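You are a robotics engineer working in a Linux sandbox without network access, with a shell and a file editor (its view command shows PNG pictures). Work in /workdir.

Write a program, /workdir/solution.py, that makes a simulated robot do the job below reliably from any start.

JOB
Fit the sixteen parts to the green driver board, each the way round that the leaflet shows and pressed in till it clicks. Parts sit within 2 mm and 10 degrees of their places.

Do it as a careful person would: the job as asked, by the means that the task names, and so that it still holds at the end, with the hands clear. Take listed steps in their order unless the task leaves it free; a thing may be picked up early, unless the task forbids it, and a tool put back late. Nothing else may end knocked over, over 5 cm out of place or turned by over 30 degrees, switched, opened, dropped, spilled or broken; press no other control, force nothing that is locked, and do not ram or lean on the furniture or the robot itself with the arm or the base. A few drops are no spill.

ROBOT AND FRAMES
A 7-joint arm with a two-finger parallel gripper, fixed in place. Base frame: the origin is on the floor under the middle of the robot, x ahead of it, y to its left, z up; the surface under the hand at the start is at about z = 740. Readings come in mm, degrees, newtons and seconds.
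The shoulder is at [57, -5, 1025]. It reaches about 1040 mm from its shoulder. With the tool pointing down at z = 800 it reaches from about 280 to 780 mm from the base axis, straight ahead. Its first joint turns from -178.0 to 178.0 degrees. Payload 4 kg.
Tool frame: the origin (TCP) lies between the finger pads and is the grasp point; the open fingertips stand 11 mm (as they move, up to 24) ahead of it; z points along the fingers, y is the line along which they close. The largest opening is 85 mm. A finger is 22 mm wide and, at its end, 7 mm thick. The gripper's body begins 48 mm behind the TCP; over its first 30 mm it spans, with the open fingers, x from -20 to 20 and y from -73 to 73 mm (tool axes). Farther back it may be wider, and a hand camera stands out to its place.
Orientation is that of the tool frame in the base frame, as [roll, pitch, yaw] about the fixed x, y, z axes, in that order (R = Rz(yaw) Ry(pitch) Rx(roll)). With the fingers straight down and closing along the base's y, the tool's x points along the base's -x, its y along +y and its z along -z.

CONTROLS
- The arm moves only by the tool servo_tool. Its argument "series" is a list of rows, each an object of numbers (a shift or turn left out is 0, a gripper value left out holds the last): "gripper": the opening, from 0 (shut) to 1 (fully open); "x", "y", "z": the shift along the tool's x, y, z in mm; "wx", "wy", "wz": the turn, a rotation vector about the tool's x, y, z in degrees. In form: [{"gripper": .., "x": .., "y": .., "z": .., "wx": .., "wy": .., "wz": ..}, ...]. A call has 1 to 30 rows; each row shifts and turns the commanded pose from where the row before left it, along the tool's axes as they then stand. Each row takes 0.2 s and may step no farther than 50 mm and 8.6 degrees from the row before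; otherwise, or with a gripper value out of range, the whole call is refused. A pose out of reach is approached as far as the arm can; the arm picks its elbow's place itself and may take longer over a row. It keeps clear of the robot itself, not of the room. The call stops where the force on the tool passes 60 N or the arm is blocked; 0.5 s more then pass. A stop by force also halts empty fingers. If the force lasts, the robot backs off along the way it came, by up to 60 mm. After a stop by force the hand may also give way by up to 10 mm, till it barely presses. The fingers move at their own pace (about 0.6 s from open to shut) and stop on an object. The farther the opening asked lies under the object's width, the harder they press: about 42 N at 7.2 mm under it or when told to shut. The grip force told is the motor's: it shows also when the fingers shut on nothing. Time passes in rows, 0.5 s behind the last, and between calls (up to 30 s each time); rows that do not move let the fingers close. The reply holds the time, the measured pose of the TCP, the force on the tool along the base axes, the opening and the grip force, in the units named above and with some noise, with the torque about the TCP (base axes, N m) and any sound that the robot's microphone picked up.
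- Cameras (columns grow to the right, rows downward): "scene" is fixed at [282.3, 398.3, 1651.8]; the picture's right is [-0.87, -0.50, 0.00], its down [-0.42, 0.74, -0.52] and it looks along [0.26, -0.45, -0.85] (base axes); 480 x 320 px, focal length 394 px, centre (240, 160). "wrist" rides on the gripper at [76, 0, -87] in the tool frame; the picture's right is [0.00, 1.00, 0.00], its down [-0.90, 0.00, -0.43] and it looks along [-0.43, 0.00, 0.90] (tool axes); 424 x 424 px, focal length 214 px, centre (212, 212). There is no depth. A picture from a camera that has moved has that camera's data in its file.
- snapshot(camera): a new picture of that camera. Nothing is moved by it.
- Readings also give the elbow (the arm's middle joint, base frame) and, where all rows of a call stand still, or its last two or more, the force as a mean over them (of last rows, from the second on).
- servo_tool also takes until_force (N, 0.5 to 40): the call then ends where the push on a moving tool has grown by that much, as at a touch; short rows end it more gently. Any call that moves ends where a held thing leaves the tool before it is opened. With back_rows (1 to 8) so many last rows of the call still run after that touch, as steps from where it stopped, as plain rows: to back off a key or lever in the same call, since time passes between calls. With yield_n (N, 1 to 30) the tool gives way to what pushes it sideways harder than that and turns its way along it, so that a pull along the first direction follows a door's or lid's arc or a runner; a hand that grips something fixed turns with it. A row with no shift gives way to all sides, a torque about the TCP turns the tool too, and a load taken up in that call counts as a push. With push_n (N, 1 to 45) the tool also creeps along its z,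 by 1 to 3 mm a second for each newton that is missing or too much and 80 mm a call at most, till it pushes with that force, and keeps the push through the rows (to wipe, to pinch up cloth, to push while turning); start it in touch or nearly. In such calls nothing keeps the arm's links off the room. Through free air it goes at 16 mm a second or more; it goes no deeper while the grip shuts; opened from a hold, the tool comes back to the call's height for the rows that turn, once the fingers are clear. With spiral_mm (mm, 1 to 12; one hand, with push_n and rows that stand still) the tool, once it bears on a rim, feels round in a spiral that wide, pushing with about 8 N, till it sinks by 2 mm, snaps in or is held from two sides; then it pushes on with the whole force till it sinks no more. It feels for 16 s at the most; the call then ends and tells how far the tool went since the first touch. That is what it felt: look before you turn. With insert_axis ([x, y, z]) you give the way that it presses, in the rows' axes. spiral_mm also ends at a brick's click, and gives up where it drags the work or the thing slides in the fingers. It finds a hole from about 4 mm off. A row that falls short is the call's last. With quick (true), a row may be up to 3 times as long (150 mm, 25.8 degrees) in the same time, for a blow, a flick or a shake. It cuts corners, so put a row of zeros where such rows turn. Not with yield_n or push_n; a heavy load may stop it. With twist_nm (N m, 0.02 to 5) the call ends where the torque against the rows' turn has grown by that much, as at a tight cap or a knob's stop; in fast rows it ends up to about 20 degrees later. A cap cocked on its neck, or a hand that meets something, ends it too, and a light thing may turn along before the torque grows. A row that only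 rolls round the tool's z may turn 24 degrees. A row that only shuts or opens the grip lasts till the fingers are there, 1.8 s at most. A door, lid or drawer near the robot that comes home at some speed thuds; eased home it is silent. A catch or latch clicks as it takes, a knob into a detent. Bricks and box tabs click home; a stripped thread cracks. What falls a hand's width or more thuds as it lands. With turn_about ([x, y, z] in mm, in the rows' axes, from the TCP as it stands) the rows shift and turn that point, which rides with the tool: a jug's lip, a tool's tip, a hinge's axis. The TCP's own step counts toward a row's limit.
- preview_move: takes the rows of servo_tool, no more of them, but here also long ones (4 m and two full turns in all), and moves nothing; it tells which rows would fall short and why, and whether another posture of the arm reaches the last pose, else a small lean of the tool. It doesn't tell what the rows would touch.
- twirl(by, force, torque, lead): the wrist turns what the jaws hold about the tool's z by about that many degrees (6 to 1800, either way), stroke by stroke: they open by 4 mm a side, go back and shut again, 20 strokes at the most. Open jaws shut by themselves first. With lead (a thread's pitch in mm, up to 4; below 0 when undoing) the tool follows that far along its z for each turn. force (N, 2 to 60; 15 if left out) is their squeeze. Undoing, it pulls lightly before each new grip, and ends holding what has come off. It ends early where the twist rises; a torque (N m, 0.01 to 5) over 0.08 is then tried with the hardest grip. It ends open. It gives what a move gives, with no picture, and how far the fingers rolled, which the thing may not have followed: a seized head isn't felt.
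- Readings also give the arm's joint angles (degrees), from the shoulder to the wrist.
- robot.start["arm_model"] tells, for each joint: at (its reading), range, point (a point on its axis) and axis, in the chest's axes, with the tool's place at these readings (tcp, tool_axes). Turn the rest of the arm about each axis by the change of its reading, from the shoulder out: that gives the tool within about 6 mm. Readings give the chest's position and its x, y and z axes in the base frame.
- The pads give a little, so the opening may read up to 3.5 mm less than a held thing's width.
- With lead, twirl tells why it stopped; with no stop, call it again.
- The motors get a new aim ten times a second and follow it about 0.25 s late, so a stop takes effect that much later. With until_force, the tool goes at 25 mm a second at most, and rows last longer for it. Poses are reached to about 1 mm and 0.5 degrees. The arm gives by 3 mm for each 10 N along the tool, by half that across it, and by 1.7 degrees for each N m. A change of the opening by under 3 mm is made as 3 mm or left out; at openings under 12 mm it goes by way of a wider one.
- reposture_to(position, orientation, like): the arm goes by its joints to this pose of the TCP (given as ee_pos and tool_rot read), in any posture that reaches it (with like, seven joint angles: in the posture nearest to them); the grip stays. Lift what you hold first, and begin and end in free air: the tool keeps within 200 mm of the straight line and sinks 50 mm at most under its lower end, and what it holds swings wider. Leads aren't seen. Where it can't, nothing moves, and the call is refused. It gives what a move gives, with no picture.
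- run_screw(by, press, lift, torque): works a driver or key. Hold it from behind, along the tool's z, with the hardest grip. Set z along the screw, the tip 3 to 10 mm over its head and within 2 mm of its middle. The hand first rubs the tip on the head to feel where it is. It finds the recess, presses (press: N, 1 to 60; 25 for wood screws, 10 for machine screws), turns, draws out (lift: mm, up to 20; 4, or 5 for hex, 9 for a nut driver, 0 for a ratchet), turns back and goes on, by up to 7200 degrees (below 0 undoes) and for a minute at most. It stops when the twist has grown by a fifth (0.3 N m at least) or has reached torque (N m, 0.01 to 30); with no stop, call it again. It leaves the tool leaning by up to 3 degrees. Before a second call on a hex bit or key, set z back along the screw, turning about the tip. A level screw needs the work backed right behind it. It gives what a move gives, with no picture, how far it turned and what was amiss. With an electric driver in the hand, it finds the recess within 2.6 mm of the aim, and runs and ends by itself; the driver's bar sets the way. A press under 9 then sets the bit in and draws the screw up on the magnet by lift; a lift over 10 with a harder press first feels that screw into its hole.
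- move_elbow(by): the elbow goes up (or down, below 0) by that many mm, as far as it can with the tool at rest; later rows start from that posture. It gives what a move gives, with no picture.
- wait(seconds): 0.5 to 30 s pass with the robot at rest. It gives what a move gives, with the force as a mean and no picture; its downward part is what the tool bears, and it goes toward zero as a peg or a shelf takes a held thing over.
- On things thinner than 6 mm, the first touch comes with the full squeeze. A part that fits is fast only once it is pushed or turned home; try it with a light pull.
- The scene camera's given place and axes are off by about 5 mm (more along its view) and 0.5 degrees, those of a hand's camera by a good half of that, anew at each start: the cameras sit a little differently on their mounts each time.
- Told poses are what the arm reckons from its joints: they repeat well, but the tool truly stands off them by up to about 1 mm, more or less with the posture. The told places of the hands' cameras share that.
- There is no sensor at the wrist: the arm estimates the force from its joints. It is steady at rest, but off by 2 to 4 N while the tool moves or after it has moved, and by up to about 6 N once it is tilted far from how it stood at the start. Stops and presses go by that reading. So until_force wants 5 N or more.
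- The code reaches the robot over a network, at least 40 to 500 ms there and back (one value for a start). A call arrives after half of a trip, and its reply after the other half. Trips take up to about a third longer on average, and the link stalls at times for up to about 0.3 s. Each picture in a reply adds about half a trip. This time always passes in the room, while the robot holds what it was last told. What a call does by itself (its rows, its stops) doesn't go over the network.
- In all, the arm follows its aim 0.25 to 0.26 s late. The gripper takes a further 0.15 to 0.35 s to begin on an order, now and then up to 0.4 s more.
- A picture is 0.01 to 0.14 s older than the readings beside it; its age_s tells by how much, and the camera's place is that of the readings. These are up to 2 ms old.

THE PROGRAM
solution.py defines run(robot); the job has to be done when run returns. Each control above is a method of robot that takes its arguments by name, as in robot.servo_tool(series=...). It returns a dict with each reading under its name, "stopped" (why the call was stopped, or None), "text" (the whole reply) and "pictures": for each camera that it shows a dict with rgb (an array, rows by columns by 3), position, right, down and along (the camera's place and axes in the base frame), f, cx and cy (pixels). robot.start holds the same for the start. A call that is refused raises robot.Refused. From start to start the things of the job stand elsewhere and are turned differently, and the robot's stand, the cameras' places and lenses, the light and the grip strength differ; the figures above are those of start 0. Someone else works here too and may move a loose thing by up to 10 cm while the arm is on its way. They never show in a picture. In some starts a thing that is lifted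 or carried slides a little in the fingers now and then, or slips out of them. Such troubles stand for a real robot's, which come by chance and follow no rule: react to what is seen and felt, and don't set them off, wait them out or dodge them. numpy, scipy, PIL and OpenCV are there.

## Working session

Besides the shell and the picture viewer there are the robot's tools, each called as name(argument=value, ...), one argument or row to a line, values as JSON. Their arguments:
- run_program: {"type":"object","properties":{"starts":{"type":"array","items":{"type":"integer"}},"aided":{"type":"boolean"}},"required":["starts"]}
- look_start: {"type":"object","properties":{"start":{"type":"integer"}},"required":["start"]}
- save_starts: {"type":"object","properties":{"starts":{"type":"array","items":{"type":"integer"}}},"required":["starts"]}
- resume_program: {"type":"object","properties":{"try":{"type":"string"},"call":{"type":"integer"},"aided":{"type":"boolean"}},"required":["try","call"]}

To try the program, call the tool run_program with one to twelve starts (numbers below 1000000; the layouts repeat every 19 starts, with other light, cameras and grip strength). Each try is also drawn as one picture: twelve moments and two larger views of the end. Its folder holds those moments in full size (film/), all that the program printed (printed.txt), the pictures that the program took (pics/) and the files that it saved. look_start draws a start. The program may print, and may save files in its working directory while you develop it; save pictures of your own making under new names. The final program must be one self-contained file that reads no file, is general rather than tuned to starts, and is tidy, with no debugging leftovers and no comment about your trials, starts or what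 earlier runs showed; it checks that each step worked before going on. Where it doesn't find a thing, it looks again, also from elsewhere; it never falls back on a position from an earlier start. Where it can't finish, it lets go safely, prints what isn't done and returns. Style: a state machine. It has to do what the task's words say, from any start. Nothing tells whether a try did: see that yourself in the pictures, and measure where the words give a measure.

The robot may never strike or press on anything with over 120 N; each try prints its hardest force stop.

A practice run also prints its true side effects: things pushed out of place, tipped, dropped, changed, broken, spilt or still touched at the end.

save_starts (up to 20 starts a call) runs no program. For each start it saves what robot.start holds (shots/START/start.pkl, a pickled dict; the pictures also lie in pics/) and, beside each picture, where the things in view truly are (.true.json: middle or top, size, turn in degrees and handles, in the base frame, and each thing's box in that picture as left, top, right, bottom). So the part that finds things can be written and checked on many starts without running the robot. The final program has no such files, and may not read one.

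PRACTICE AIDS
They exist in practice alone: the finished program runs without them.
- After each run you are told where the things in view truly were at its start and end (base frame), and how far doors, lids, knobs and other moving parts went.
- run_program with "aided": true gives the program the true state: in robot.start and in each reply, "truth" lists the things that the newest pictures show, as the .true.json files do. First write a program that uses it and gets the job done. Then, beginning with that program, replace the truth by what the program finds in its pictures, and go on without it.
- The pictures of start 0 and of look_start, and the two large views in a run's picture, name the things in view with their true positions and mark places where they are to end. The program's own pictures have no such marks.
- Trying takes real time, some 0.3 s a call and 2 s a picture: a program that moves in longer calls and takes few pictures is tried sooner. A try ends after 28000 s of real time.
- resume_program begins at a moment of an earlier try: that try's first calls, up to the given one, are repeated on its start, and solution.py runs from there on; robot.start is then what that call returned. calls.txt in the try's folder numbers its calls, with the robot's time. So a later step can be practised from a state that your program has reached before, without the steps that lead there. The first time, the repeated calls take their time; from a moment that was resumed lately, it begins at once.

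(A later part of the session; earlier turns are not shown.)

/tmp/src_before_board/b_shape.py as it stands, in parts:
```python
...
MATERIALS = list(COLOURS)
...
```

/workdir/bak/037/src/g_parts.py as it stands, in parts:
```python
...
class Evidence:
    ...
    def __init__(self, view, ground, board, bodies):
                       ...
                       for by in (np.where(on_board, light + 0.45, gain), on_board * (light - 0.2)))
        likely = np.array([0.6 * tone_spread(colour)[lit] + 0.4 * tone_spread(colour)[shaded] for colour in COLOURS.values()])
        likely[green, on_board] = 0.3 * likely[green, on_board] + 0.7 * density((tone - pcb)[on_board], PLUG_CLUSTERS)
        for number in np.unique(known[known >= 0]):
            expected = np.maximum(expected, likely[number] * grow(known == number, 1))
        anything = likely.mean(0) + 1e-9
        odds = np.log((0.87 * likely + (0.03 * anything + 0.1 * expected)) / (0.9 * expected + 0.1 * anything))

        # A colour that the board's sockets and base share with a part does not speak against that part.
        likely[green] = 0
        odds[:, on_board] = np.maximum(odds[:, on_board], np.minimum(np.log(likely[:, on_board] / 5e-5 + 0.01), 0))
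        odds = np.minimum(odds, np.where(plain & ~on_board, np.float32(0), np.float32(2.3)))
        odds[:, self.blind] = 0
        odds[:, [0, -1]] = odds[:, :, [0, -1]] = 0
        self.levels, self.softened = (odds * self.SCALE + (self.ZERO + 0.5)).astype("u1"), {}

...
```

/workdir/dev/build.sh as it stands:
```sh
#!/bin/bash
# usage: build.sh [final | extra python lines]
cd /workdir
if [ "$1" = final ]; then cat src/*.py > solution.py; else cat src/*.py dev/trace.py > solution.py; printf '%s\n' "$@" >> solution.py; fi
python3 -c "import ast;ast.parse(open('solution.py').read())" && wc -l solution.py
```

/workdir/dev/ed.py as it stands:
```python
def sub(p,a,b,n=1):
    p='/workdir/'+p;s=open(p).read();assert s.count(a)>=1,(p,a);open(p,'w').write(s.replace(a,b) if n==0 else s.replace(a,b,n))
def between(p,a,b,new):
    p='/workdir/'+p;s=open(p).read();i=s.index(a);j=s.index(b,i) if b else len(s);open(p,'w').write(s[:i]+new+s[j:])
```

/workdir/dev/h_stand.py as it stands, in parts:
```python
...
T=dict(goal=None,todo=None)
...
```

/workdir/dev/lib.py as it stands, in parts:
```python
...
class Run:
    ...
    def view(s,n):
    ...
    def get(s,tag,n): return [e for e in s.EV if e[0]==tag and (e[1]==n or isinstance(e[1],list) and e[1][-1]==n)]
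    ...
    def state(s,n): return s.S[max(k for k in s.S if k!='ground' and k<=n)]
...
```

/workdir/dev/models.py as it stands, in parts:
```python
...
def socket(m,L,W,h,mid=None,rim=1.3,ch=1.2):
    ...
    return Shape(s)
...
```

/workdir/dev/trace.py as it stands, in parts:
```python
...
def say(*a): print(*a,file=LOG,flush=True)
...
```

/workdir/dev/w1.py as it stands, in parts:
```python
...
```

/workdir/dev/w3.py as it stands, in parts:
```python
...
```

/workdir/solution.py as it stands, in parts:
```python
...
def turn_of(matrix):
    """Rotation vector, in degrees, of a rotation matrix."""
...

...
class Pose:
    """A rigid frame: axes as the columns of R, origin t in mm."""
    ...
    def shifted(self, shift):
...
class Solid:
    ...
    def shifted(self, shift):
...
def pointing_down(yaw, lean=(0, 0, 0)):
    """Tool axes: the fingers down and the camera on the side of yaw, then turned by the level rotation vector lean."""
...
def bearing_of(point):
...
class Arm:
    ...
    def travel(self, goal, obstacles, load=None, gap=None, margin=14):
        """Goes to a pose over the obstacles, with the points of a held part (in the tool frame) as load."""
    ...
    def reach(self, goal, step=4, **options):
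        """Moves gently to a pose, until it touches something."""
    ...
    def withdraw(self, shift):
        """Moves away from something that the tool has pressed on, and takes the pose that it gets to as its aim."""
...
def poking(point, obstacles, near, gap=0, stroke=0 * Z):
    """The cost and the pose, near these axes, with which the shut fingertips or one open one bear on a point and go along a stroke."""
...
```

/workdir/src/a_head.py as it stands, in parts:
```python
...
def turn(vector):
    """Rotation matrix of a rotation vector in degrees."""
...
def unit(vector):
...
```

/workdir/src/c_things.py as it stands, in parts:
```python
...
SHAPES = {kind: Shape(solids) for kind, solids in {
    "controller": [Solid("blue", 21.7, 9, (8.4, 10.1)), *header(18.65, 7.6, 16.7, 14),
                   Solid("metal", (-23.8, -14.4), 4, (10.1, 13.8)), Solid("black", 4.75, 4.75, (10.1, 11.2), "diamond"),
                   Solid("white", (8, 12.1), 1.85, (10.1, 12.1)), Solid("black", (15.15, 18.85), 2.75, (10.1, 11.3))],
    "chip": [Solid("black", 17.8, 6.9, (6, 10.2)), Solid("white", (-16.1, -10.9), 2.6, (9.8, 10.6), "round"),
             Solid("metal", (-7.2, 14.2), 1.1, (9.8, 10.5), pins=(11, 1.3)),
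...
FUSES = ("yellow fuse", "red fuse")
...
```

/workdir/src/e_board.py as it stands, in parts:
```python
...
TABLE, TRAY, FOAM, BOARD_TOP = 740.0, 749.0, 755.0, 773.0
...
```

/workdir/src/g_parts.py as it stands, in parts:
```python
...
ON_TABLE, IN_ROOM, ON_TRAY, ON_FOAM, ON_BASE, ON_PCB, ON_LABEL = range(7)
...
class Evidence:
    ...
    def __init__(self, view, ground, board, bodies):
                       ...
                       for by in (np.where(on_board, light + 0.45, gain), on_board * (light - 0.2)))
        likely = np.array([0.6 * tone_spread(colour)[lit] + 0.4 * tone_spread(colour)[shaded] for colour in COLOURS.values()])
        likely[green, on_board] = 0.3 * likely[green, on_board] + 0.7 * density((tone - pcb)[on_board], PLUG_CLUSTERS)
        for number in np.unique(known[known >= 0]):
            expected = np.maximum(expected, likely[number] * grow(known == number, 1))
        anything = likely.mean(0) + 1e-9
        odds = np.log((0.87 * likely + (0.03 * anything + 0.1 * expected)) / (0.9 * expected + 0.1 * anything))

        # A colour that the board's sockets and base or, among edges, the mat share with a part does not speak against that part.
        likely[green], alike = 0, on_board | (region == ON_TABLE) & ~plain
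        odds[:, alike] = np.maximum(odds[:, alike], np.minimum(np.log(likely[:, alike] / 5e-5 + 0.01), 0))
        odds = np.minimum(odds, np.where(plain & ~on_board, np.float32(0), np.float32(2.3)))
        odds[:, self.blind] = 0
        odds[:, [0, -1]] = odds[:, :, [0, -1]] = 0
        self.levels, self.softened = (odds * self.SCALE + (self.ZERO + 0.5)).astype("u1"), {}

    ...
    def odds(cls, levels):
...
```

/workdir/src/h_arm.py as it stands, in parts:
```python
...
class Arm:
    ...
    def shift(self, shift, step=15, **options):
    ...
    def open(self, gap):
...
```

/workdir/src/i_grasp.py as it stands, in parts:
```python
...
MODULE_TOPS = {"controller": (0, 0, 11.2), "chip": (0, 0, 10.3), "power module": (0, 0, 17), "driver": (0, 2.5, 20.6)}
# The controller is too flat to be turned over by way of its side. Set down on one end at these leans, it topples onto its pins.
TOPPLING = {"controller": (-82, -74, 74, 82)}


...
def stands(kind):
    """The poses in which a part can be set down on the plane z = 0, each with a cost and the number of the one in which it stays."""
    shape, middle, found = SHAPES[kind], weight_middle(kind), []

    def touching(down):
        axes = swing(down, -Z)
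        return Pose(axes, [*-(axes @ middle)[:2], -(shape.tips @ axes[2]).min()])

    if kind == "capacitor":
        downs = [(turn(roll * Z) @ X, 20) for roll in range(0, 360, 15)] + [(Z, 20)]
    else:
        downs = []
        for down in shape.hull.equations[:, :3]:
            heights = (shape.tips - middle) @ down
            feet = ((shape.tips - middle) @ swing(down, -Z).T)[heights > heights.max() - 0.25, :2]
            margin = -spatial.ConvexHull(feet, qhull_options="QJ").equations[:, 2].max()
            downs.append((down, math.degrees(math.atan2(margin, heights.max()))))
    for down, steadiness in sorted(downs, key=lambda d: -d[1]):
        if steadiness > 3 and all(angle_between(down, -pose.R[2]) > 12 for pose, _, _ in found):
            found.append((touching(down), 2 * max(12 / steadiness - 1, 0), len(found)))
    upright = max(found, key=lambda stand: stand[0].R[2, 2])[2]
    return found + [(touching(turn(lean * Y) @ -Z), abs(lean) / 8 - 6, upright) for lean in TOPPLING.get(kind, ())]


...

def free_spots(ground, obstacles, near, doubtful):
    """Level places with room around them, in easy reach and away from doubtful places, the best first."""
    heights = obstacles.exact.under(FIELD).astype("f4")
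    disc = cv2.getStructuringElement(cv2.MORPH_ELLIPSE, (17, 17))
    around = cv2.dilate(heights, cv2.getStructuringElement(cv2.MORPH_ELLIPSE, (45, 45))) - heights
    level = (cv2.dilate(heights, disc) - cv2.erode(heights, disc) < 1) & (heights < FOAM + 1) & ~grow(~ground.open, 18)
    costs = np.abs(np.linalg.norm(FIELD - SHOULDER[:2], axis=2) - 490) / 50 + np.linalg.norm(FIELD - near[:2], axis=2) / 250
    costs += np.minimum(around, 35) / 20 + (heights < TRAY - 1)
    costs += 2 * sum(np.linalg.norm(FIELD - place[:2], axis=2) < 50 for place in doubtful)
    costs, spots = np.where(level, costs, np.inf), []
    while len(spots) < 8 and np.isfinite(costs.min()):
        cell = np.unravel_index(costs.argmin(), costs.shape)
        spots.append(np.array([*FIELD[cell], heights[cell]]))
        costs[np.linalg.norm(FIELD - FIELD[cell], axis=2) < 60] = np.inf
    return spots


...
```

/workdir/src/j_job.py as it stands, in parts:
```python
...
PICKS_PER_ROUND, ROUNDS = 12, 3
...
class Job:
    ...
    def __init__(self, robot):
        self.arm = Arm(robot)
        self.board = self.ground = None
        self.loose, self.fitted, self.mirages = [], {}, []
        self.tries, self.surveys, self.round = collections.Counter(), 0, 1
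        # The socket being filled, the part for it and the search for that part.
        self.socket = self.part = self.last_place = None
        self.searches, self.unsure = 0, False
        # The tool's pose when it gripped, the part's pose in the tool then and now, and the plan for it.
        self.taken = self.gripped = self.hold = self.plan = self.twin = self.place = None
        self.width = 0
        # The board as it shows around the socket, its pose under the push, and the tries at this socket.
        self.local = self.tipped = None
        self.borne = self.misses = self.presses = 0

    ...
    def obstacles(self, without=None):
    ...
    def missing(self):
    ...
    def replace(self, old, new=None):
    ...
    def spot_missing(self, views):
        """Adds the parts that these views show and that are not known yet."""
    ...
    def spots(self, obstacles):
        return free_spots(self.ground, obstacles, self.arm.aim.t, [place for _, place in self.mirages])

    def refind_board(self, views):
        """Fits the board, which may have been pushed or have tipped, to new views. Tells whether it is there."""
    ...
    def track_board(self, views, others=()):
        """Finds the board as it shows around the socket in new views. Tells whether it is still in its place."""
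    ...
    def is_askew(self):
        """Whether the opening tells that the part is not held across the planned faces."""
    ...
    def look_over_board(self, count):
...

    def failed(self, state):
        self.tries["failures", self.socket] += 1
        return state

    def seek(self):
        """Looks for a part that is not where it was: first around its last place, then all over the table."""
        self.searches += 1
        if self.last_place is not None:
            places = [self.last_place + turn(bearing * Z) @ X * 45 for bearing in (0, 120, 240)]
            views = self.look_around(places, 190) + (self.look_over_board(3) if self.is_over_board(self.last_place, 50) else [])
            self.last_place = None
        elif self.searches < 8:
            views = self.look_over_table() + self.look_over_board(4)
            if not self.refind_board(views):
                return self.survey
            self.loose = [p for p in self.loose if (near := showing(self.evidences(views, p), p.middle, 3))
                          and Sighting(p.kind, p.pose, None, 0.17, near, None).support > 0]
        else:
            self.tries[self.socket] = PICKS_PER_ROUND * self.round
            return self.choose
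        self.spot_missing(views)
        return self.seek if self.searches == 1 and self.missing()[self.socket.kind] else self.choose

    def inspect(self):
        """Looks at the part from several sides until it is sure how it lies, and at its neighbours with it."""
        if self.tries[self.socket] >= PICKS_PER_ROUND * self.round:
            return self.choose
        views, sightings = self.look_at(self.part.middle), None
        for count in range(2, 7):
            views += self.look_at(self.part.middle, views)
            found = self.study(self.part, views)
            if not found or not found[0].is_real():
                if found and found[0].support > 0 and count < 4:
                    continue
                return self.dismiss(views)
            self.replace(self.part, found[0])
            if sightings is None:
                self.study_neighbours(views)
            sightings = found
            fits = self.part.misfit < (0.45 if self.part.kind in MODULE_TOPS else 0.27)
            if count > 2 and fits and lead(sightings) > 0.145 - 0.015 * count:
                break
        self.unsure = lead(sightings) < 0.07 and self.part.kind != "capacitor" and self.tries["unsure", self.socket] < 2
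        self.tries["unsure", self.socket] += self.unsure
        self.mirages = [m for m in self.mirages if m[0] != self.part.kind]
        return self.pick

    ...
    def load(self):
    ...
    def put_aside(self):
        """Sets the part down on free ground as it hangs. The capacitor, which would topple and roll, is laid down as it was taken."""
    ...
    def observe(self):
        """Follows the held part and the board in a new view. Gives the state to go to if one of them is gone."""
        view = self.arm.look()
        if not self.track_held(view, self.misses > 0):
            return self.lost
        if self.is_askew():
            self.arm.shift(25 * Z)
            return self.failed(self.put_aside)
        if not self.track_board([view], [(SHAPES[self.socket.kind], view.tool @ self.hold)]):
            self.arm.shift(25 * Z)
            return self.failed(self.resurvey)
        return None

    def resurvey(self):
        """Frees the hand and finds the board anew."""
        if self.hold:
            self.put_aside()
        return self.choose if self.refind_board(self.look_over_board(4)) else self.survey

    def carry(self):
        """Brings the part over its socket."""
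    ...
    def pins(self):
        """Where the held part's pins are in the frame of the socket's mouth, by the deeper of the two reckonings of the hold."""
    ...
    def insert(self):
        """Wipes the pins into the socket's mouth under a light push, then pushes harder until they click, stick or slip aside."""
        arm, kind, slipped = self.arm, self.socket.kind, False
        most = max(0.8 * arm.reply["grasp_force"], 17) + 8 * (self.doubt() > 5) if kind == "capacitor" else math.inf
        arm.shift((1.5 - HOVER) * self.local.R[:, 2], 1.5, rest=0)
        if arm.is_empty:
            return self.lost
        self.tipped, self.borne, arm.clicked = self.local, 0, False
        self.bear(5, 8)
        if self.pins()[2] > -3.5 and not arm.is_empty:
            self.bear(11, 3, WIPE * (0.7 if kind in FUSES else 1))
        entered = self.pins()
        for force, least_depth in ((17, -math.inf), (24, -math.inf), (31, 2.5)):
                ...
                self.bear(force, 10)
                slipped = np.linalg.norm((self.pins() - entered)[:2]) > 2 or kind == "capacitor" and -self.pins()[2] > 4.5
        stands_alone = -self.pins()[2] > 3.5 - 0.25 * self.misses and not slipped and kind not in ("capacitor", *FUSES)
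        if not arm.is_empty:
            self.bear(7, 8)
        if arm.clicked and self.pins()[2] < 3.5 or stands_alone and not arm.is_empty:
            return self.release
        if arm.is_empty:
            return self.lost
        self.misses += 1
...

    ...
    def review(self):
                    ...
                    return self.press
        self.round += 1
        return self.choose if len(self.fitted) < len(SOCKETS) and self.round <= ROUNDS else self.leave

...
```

View /workdir/pics/w1.png

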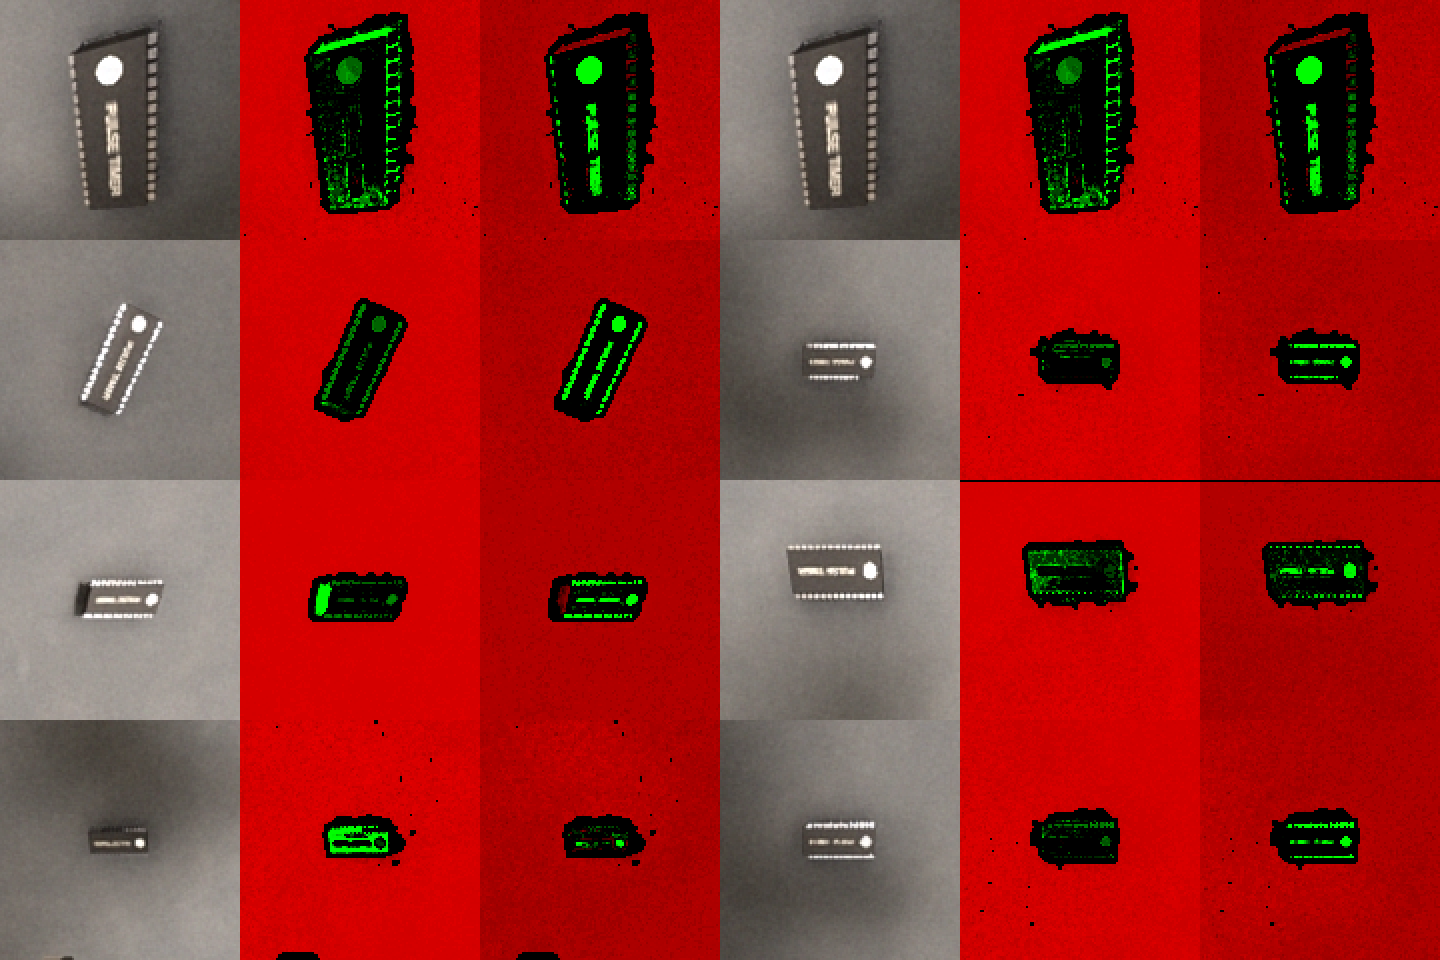

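```bash
cd /workdir; cat > /tmp/e.py <<'EOF'
exec(open('dev/ed.py').read())
sub('src/g_parts.py', '''        # A colour that the board's sockets and base or, among edges, the mat share with a part does not speak against that part.
        likely[green], alike = 0, on_board | (region == ON_TABLE) & ~plain
        odds[:, alike] = np.maximum(odds[:, alike], np.minimum(np.log(likely[:, alike] / 5e-5 + 0.01), 0))
''','''        # A colour that the board's sockets and base share with a part does not speak against that part.
        # Nor does the mat's colour, between edges, speak against black, which takes it on under glare.
        likely[green] = 0
        for alike in (np.s_[:, on_board], np.s_[MATERIALS.index("black"), (region == ON_TABLE) & ~plain]):
            odds[alike] = np.maximum(odds[alike], np.minimum(np.log(likely[alike] / 5e-5 + 0.01), 0))
''')
EOF
python3 /tmp/e.py; python3 dev/w1.py | head -8; cd dev; time python3 p9.py 2>&1 | tail -32
```

```text
[182, 185] true support 0.33 out 0.39 | [464.66 276.81 745.94] [ 0.   -0.01  1.  ] [-0.  1.  0.] mis 0.27 sup 0.50 out 0.47 lead 0.27 True
[182, 185, 188] true support 0.39 out 0.45 | [464.63 276.77 746.03] [ 0.   -0.01  1.  ] [-0.  1.  0.] mis 0.30 sup 0.51 out 0.55 lead 0.27 True
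[188, 191, 195] true support 0.78 out 0.57 | [464.32 276.5  745.39] [ 0.   -0.02  1.  ] [-0.  1.  0.] mis 0.26 sup 0.80 out 0.68 lead 0.25 True
[207, 202] true support 0.08 out 0.25 | [463.75 277.26 743.05] [0.4  0.11 0.91] [0.08 0.91 0.4 ] mis 0.41 sup 0.41 out 0.32 lead 0.08 False
[274] true support 0.39 out 0.68 | [465.03 279.26 748.32] [-0.01 -0.04  1.  ] [-0.01  1.   -0.01] mis 0.25 sup 0.57 out 0.75 lead 0.26 True
[334] true support 0.54 out 0.69 | [465.24 277.55 743.4 ] [ 0.04 -0.1   0.99] [-0.01  1.    0.04] mis 0.23 sup 0.60 out 0.72 lead 0.31 True
[397] true support 1.35 out 0.55 | [463.34 276.84 745.67] [0.04 0.21 0.98] [-0.01  1.    0.04] mis 0.19 sup 1.27 out 0.48 lead 0.22 True
[464] true support 0.27 out 0.29 | [464.15 277.61 745.6 ] [0.25 0.07 0.97] [0.04 0.97 0.25] mis 0.30 sup 0.41 out 0.31 lead 0.27 True
20 0 3.4
19 0 3.5
22 0 2.1
21 0 2.3
24 0 2.1
23 0 2.4 FALSE plug [716. 227. 764.] 1.35 so1.00
25 0 2.3
26 0 2.4
27 0 2.4
28 0 2.4 MISS driver [516. 462. 759.] FALSE driver [800. 545. 748.] 0.87 so0.91 FALSE driver [ 582. -226.  741.] 0.20 so0.55
29 0 2.3
30 0 2.4
31 0 2.3
32 1 3.9
33 0 2.1
34 0 2.4
35 0 2.3
36 0 2.3
37 0 2.5
controller [1.44 2.72] [1.64 1.69 1.85] [0.94 0.96 0.98]
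chip [1.71 2.9 ] [1.1  1.52 2.1 ] [0.82 0.9  0.96]
capacitor [1.91 6.2 ] [1.17 1.3  1.61] [0.89 0.94 0.96]
power module [1.33 3.03] [1.43 1.55 1.73] [0.97 0.97 0.99]
driver [0.99 4.37] [0.52 0.77 1.1 ] [0.89 0.95 0.98]
plug [1.43 4.22] [1.18 1.34 1.61] [0.48 0.93 0.98]
relay [1.24 3.37] [0.56 1.19 1.7 ] [0.88 0.96 0.99]
yellow fuse [ 5.12 13.28] [1.75 2.19 2.51] [0.86 0.92 0.97]
red fuse [1.57 4.45] [1.35 1.91 2.49] [0.85 0.87 0.96]
real	0m31.695s
user	1m1.114s
sys	0m0.451s
```

```bash
cd /workdir; cat > /tmp/e.py <<'EOF'
exec(open('dev/ed.py').read())
G,J='src/i_grasp.py','src/j_job.py'
sub(G, '''# The controller is too flat to be turned over by way of its side. Set down on one end at these leans, it topples onto its pins.
TOPPLING = {"controller": (-82, -74, 74, 82)}
''','''# Parts that are too flat to be turned by way of their sides are set down leaning, and topple.
# These are the directions in the part that point down before and after that, and a cost.
TOPPLING = {"controller": [(turn(lean * Y) @ -Z, -Z, abs(lean) / 8 - 6) for lean in (-82, -74, 74, 82)],
            **dict.fromkeys(FUSES, [(unit(down + 0.45 * side), side, 4) for down in (X, -X, Z, -Z) for side in (Y, -Y)])}
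''')
sub(G, '''    upright = max(found, key=lambda stand: stand[0].R[2, 2])[2]
    return found + [(touching(turn(lean * Y) @ -Z), abs(lean) / 8 - 6, upright) for lean in TOPPLING.get(kind, ())]
''','''    return found + [(touching(down), cost, min(found, key=lambda stand: stand[0].R[2] @ last)[2])
                    for down, last, cost in TOPPLING.get(kind, ())]
''')
sub(G, '''def free_spots(ground, obstacles, near, doubtful):
    """Level places with room around them, in easy reach and away from doubtful places, the best first."""
''','''def free_spots(kind, ground, obstacles, near, doubtful):
    """Level, roomy places in easy reach, the best first: away from doubtful places and, for the black chip, off the dark mat."""
''')
sub(G, '''np.minimum(around, 35) / 20 + (heights < TRAY - 1)''','''np.minimum(around, 35) / 20 + (heights < TRAY - 1) * (6 if kind == "chip" else 1)''')
sub(J, 'return free_spots(self.ground,', 'return free_spots(self.socket.kind, self.ground,')
sub(J, '''        self.board = self.ground = None
''','''        self.board = self.ground = None
        self.jolted = False
''')
sub(J, '''    def failed(self, state):
        self.tries["failures", self.socket] += 1
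        return state
''','''    def failed(self, state):
        """Counts a failure, which may also have moved the board, and goes on to this state."""
        self.tries["failures", self.socket] += 1
        self.jolted = True
        return state

    def resurvey(self):
        """Finds the board anew."""
        self.jolted = False
        return self.choose if self.refind_board(self.look_over_board(4)) else self.survey
''')
sub(J, '''    def resurvey(self):
        """Frees the hand and finds the board anew."""
        if self.hold:
            self.put_aside()
        return self.choose if self.refind_board(self.look_over_board(4)) else self.survey

''','')
sub(J, '''        self.searches += 1
        if self.last_place is not None:''','''        if self.jolted:
            return self.resurvey
        self.searches += 1
        if self.last_place is not None:''')
sub(J, '''        self.spot_missing(views)
        return self.seek if self.searches == 1 and self.missing()[self.socket.kind] else self.choose
''','''        self.spot_missing(views)
        if self.searches > 1 and self.missing()[self.socket.kind]:
            del self.mirages[:1]
        return self.seek if self.searches == 1 and self.missing()[self.socket.kind] else self.choose
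''')
sub(J, '''        if self.tries[self.socket] >= PICKS_PER_ROUND * self.round:
            return self.choose
        views, sightings''','''        if self.jolted:
            return self.resurvey
        if self.tries[self.socket] >= PICKS_PER_ROUND * self.round:
            return self.choose
        views, sightings''')
sub(J, '''        if self.is_askew():
            self.arm.shift(25 * Z)
            return self.failed(self.put_aside)
        if not self.track_board([view], [(SHAPES[self.socket.kind], view.tool @ self.hold)]):
            self.arm.shift(25 * Z)
            return self.failed(self.resurvey)
        return None
''','''        if self.is_askew() or not self.track_board([view], [(SHAPES[self.socket.kind], view.tool @ self.hold)]):
            self.arm.shift(25 * Z)
            return self.failed(self.put_aside)
        return None
''')
sub(J, '''        arm, kind, slipped = self.arm, self.socket.kind, False
''','''        arm, kind, gap, slipped = self.arm, self.socket.kind, self.arm.gap, False
        deepest = 4.5 if kind == "capacitor" else 7.5 if kind in FUSES else math.inf
''')
sub(J, '''> 2 or kind == "capacitor" and -self.pins()[2] > 4.5
''','''> 2 or -self.pins()[2] > deepest
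''')
sub(J, '''        if arm.clicked and self.pins()[2] < 3.5 or stands_alone and not arm.is_empty:
''','''        clamps_socket = arm.gap > gap + 0.3 and -self.pins()[2] > 4
        if arm.clicked and self.pins()[2] < 3.5 or stands_alone and not arm.is_empty or clamps_socket:
''')
sub(J, '''        self.round += 1
''','''        self.round, self.searches = self.round + 1, 0
''')
EOF
python3 /tmp/e.py; python3 dev/unused.py; cat dev/h_stand.py; cat dev/h_drop2.py; python3 dev/w3.py | head -4
```

```text
unused def run
no docstring: ['__init__', '__init__', '__init__', 'dullness', 'with_bodies', '__init__', '__init__', '__init__', '__init__', '__init__', '__init__']

KEYS={100: [420, -199, 1777], 101: [411, -46, 1830], 102: [324, 67, 1784], 103: [100, 468, 1495], 104: [315, 292, 1852], 105: [279, -138, 1759], 106: [300, -45, 1816], 107: [-2, -596, 1378]}

UP,XP,XM,YP,YM=(0,0,1),(1,0,.1),(-1,0,.1),(0,1,0),(0,-1,0)
GROUPS=[{0:[UP,YP,YM,UP],3:[UP],8:[UP]},
 {3:[(0,-.87,.49),XM,XP,(.89,0,-.46)],14:[UP],15:[XP]},
 {3:[(0,.87,.49),(-.89,0,-.46),UP],0:[YM,UP]},
 {1:[XM,XP,UP],2:[UP],8:[UP],14:[UP],15:[XM]}]
_stands=stands
@functools.cache
def stands(kind):
    f=list(_stands(kind))
    if kind=='controller':
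        sh,m=SHAPES[kind],weight_middle(kind)
        for lean in (-106,106):
            a=swing(turn(lean*Y)@-Z,-Z);f.append((Pose(a,[*-(a@m)[:2],-(sh.tips@a[2]).min()]),3,1))
    return f
Normal=Plan
T=dict(goal=None,todo=None)
class GoalPlan(Normal):
    def __init__(s,socket,board,obstacles):
        s.socket,s.kind,s.board,s.grasps=socket,socket.kind,board,grasps_of(socket.kind)
        g,(s.poses,s.shaky,s.stays)=s.grasps,map(list,zip(*stands(s.kind)))
        s.after=np.full(len(g.costs),np.inf);at=np.array(s.stays)==T['goal']
        for _ in range(5):
            s.from_stand=REGRASP+(g.on_level[s.stays]+(g.costs+s.after)).min(1)+s.shaky
            s.from_stand[at]=np.array(s.shaky)[at]
            s.after=(g.on_level+s.from_stand[:,None]).min(0)
    def entries(s,hold,width,obstacles,turns): return np.full(len(turns),np.inf)
    def staging(s,hold,width,spots,obstacles,doubt):
        tool=hold.inv();best=(math.inf,None)
        for i,pose in enumerate(s.poses):
            if np.isfinite(s.from_stand[i]) and (s.kind!='capacitor' or i%3==0):
                places=[Pose(turn(yaw*Z),spot)@pose for spot in spots for yaw in range(0,360,15)];a,o=stacked(places)
                c=handling(a@tool.R,o+a@tool.t+1.5*Z,width,obstacles,WIDE)+s.from_stand[i]+2*RANDOM.random(len(places))
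                if c.min()<best[0]: best=(c.min(),places[c.argmin()])
        say('   goal staging %.1f'%best[0],best[1] and -best[1].R[2])
        return best
def Plan(*a): return (Normal if T['goal'] is None else GoalPlan)(*a)
def nearest(kind,down):
    a=[angle_between(np.array(down,float),-s[0].R[2]) if s[2]==i else 999 for i,s in enumerate(stands(kind))];return int(np.argmin(a)),min(a)
def next_goal(job):
    todo=T['todo'].get(SOCKETS.index(job.socket));T['goal']=nearest(job.socket.kind,todo.pop(0))[0] if todo else None;T['n']=0;T['for']=job.socket
    reset(job)
    if T['goal'] is not None: say('INJ goal',job.socket.kind,-stands(job.socket.kind)[T['goal']][0].R[2])
def reset(job):
    for k in (job.socket,('failures',job.socket),('stagings',job.socket),('unsure',job.socket)): job.tries[k]=0
def HOOK(job,state):
    if state is None: return None
    if T['todo'] is None:
        p=job.arm.robot.start['pictures']['scene']['position'];s=min(KEYS,key=lambda s:np.linalg.norm(np.subtract(KEYS[s],p)));T['todo']={k:list(v) for k,v in GROUPS[s%len(GROUPS)].items()}
    name=state.__name__
    if name=='choose':
        for i,s in enumerate(SOCKETS):
            if i not in T['todo']: job.tries[s]=999
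    if name=='review': return job.leave
    if name=='pick':
        if T.get('for') is not job.socket: next_goal(job)
        if T['goal'] is not None:
            i,a=nearest(job.socket.kind,-job.part.pose.R[2]);T['n']+=1;job.tries['stagings',job.socket]=0
            if i==T['goal'] and a<14 or T['n']>5: say('INJ reached' if i==T['goal'] else 'INJ gave up',-job.part.pose.R[2]);T['goal']=None;reset(job)
    if name=='carry' and T['todo'].get(SOCKETS.index(job.socket)):
        say('INJ solved');next_goal(job);job.plan=Plan(job.socket,job.board,job.obstacles());return job.weigh
    return state
DONE=collections.Counter();H={}
def HOOK(job,state):
    if state is None: return None
    arm=job.arm
    if not H:
        H['rng']=np.random.default_rng(int(abs(sum(arm.robot.start['pictures']['scene']['position']))*10)+SEED)
        H['drop']={i for i in range(16) if H['rng'].random()<(0.55 if i in(0,1,3,12,13) else 0.25 if i!=2 else 0)}
    rng=H['rng']
    if state.__name__=='carry':
        i=SOCKETS.index(job.socket)
        if i==2 and not DONE['roll']:
            DONE['roll']=1;job.twin=turn(rng.choice([-1,1])*rng.uniform(10,45)*Z);say('INJECTED ROLL',turn_of(job.twin))
        if i in H['drop'] and not DONE[i]:
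            DONE[i]=1;job.local=job.board;goal=job.over_socket(30);f=rng.uniform(0.55,1)
            t=arm.aim.t+f*(goal.t-arm.aim.t);t[2]=goal.t[2]+rng.uniform(5,25)
            if arm.travel(Pose(goal.R,t),job.obstacles(),job.load()): arm.open(arm.gap+14);say('INJECTED DROP')
            if arm.is_empty or 'grasp_force' in arm.reply and arm.reply['grasp_force']<4: return job.lost
    return state
[([-0.0, -1.0, -0.1], 0), ([-0.0, 1.0, -0.1], 0), ([0.0, -0.0, 1.0], 0), ([-1.0, -0.0, -0.0], 0), ([1.0, -0.0, -0.0], 0), ([0.9, 0.4, 0.0], 4), ([0.9, -0.4, 0.0], 4), ([-0.9, 0.4, 0.0], 4), ([-0.9, -0.4, 0.0], 4), ([0.0, 0.4, 0.9], 4), ([0.0, -0.4, 0.9], 4), ([-0.0, 0.4, -0.9], 4), ([-0.0, -0.4, -0.9], 4)]
19 (514,-127)   59 | end 1.6 flat 2.3 direct 9.1 (tilt 30) from_stand [ 9.  9. 22. 24. 24. 13. 13. 13. 13. 13. 13. 13. 13.] | end 2.6 flat 2.1 direct 9.7 (tilt 37) from_stand [10. 10. 22. 24. 24. 14. 14. 14. 14. 14. 14. 14. 14.]
20 (586,144)  100 | end 1.6 flat 2.1 direct 11.5 (tilt 30) from_stand [11. 11. 24. 26. 26. 15. 15. 15. 15. 15. 15. 15. 15.] | end 2.6 flat 2.1 direct 11.6 (tilt 30) from_stand [12. 12. 24. 26. 26. 16. 16. 16. 16. 16. 16. 16. 16.]
21 (504,-24)  116 | end 1.7 flat 2.6 direct 8.9 (tilt 37) from_stand [ 9.  9. 21. 24. 24. 13. 13. 13. 13. 13. 13. 13. 13.] | end 2.6 flat 2.2 direct 9.2 (tilt 37) from_stand [ 9.  9. 22. 24. 24. 13. 13. 13. 13. 13. 13. 13. 13.]
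```

```bash
cd /workdir; cat > /tmp/e.py <<'EOF'
exec(open('dev/ed.py').read())
J='src/j_job.py'
sub(J, '''        """Finds the board anew."""
        self.jolted = False
        return self.choose if self.refind_board(self.look_over_board(4)) else self.survey
''','''        """Finds the board anew, and goes back to the part."""
        self.jolted = False
        if not self.refind_board(self.look_over_board(4)):
            return self.survey
        return self.inspect if self.part in self.loose else self.seek
''')
import json,re
K={s:[round(x) for x in json.load(open(f'runs/{"034" if s<108 else "037"}_start{s}/pics/000_scene.json'))['position']] for s in range(100,116)}
h=open('dev/h_stand.py').read()
h=h[h.index('Normal=Plan'):]
h=h.replace("T['todo']={k:list(v) for k,v in GROUPS[s%len(GROUPS)].items()}","T['todo']={k:list(v) for k,v in GROUPS[s].items()};T['s']=s")
h=h.replace("    if name=='review': return job.leave\n","""    if name=='review': return job.leave
    if name=='inspect' and T['s'] in PUSH and len(job.fitted) in PUSH[T['s']] and not T.get(('pushed',len(job.fitted))):
        T['pushed',len(job.fitted)]=1;arm=job.arm;p=job.board@(-65,18,-7);c,tool=poking(p,job.obstacles(),pointing_down(turn_of(job.board.R)[2]+90))
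        shift=np.array(PUSH[T['s']][len(job.fitted)],float);say('INJ push',shift,c)
        p=job.board@(-81,44,0) if 0 else p
        e=unit(job.board.R.T@shift);p=job.board@(np.array([0,0,-18.])-e*(np.min(np.array([125,80])/np.maximum(abs(e[:2]),1e-3))+32))
        tool=Pose(pointing_down(bearing_of(p)),p+24*Z+0*Z)
        if arm.travel(tool.shifted(60*Z),job.obstacles(),gap=0):
            arm.reach(tool.shifted(1*Z));arm.shift(unit(shift)*(np.linalg.norm(shift)+20),4);arm.shift(-unit(shift)*8,4);arm.withdraw(70*Z)
        return job.failed(job.inspect)
""")
head=f'''
KEYS={K}
UP,DN,XP,XM,YP,YM=(0,0,1),(0,0,-1),(1,0,.1),(-1,0,.1),(0,1,0),(0,-1,0)
GROUPS={{112:{{1:[DN,UP,YP]}},111:{{1:[UP,YM,DN]}},115:{{2:[],12:[],13:[XP]}},108:{{12:[XP],13:[UP]}},109:{{12:[UP],13:[XM]}},
 103:{{12:[XP],13:[XM]}},113:{{12:[XP],13:[XM]}},110:{{0:[],4:[],8:[],14:[]}}}}
PUSH={{110:{{1:(0,-14,0),2:(35,20,0)}}}}
_spots,_loose=free_spots,looseness
def free_spots(kind,ground,obstacles,near,doubtful):
    if kind!='chip': return _spots(kind,ground,obstacles,near,doubtful)
    s=_spots('plug',ground,obstacles,np.array([430,300,750]),doubtful);return [p for p in s if p[2]<745] or s
def looseness(width): return -3*(width<6) if T.get('s') in (103,113) and T['job'].tries['failures',T['job'].socket]<2 else _loose(width)
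'''
h=h.replace("    name=state.__name__\n","    name=state.__name__;T['job']=job\n")
open('dev/h_38.py','w').write(head+h)
EOF
python3 /tmp/e.py; dev/build.sh "BUDGET=1700"; cat dev/h_38.py >> solution.py; python3 -c "import ast;ast.parse(open('solution.py').read())"
```

```text
2585 solution.py
```

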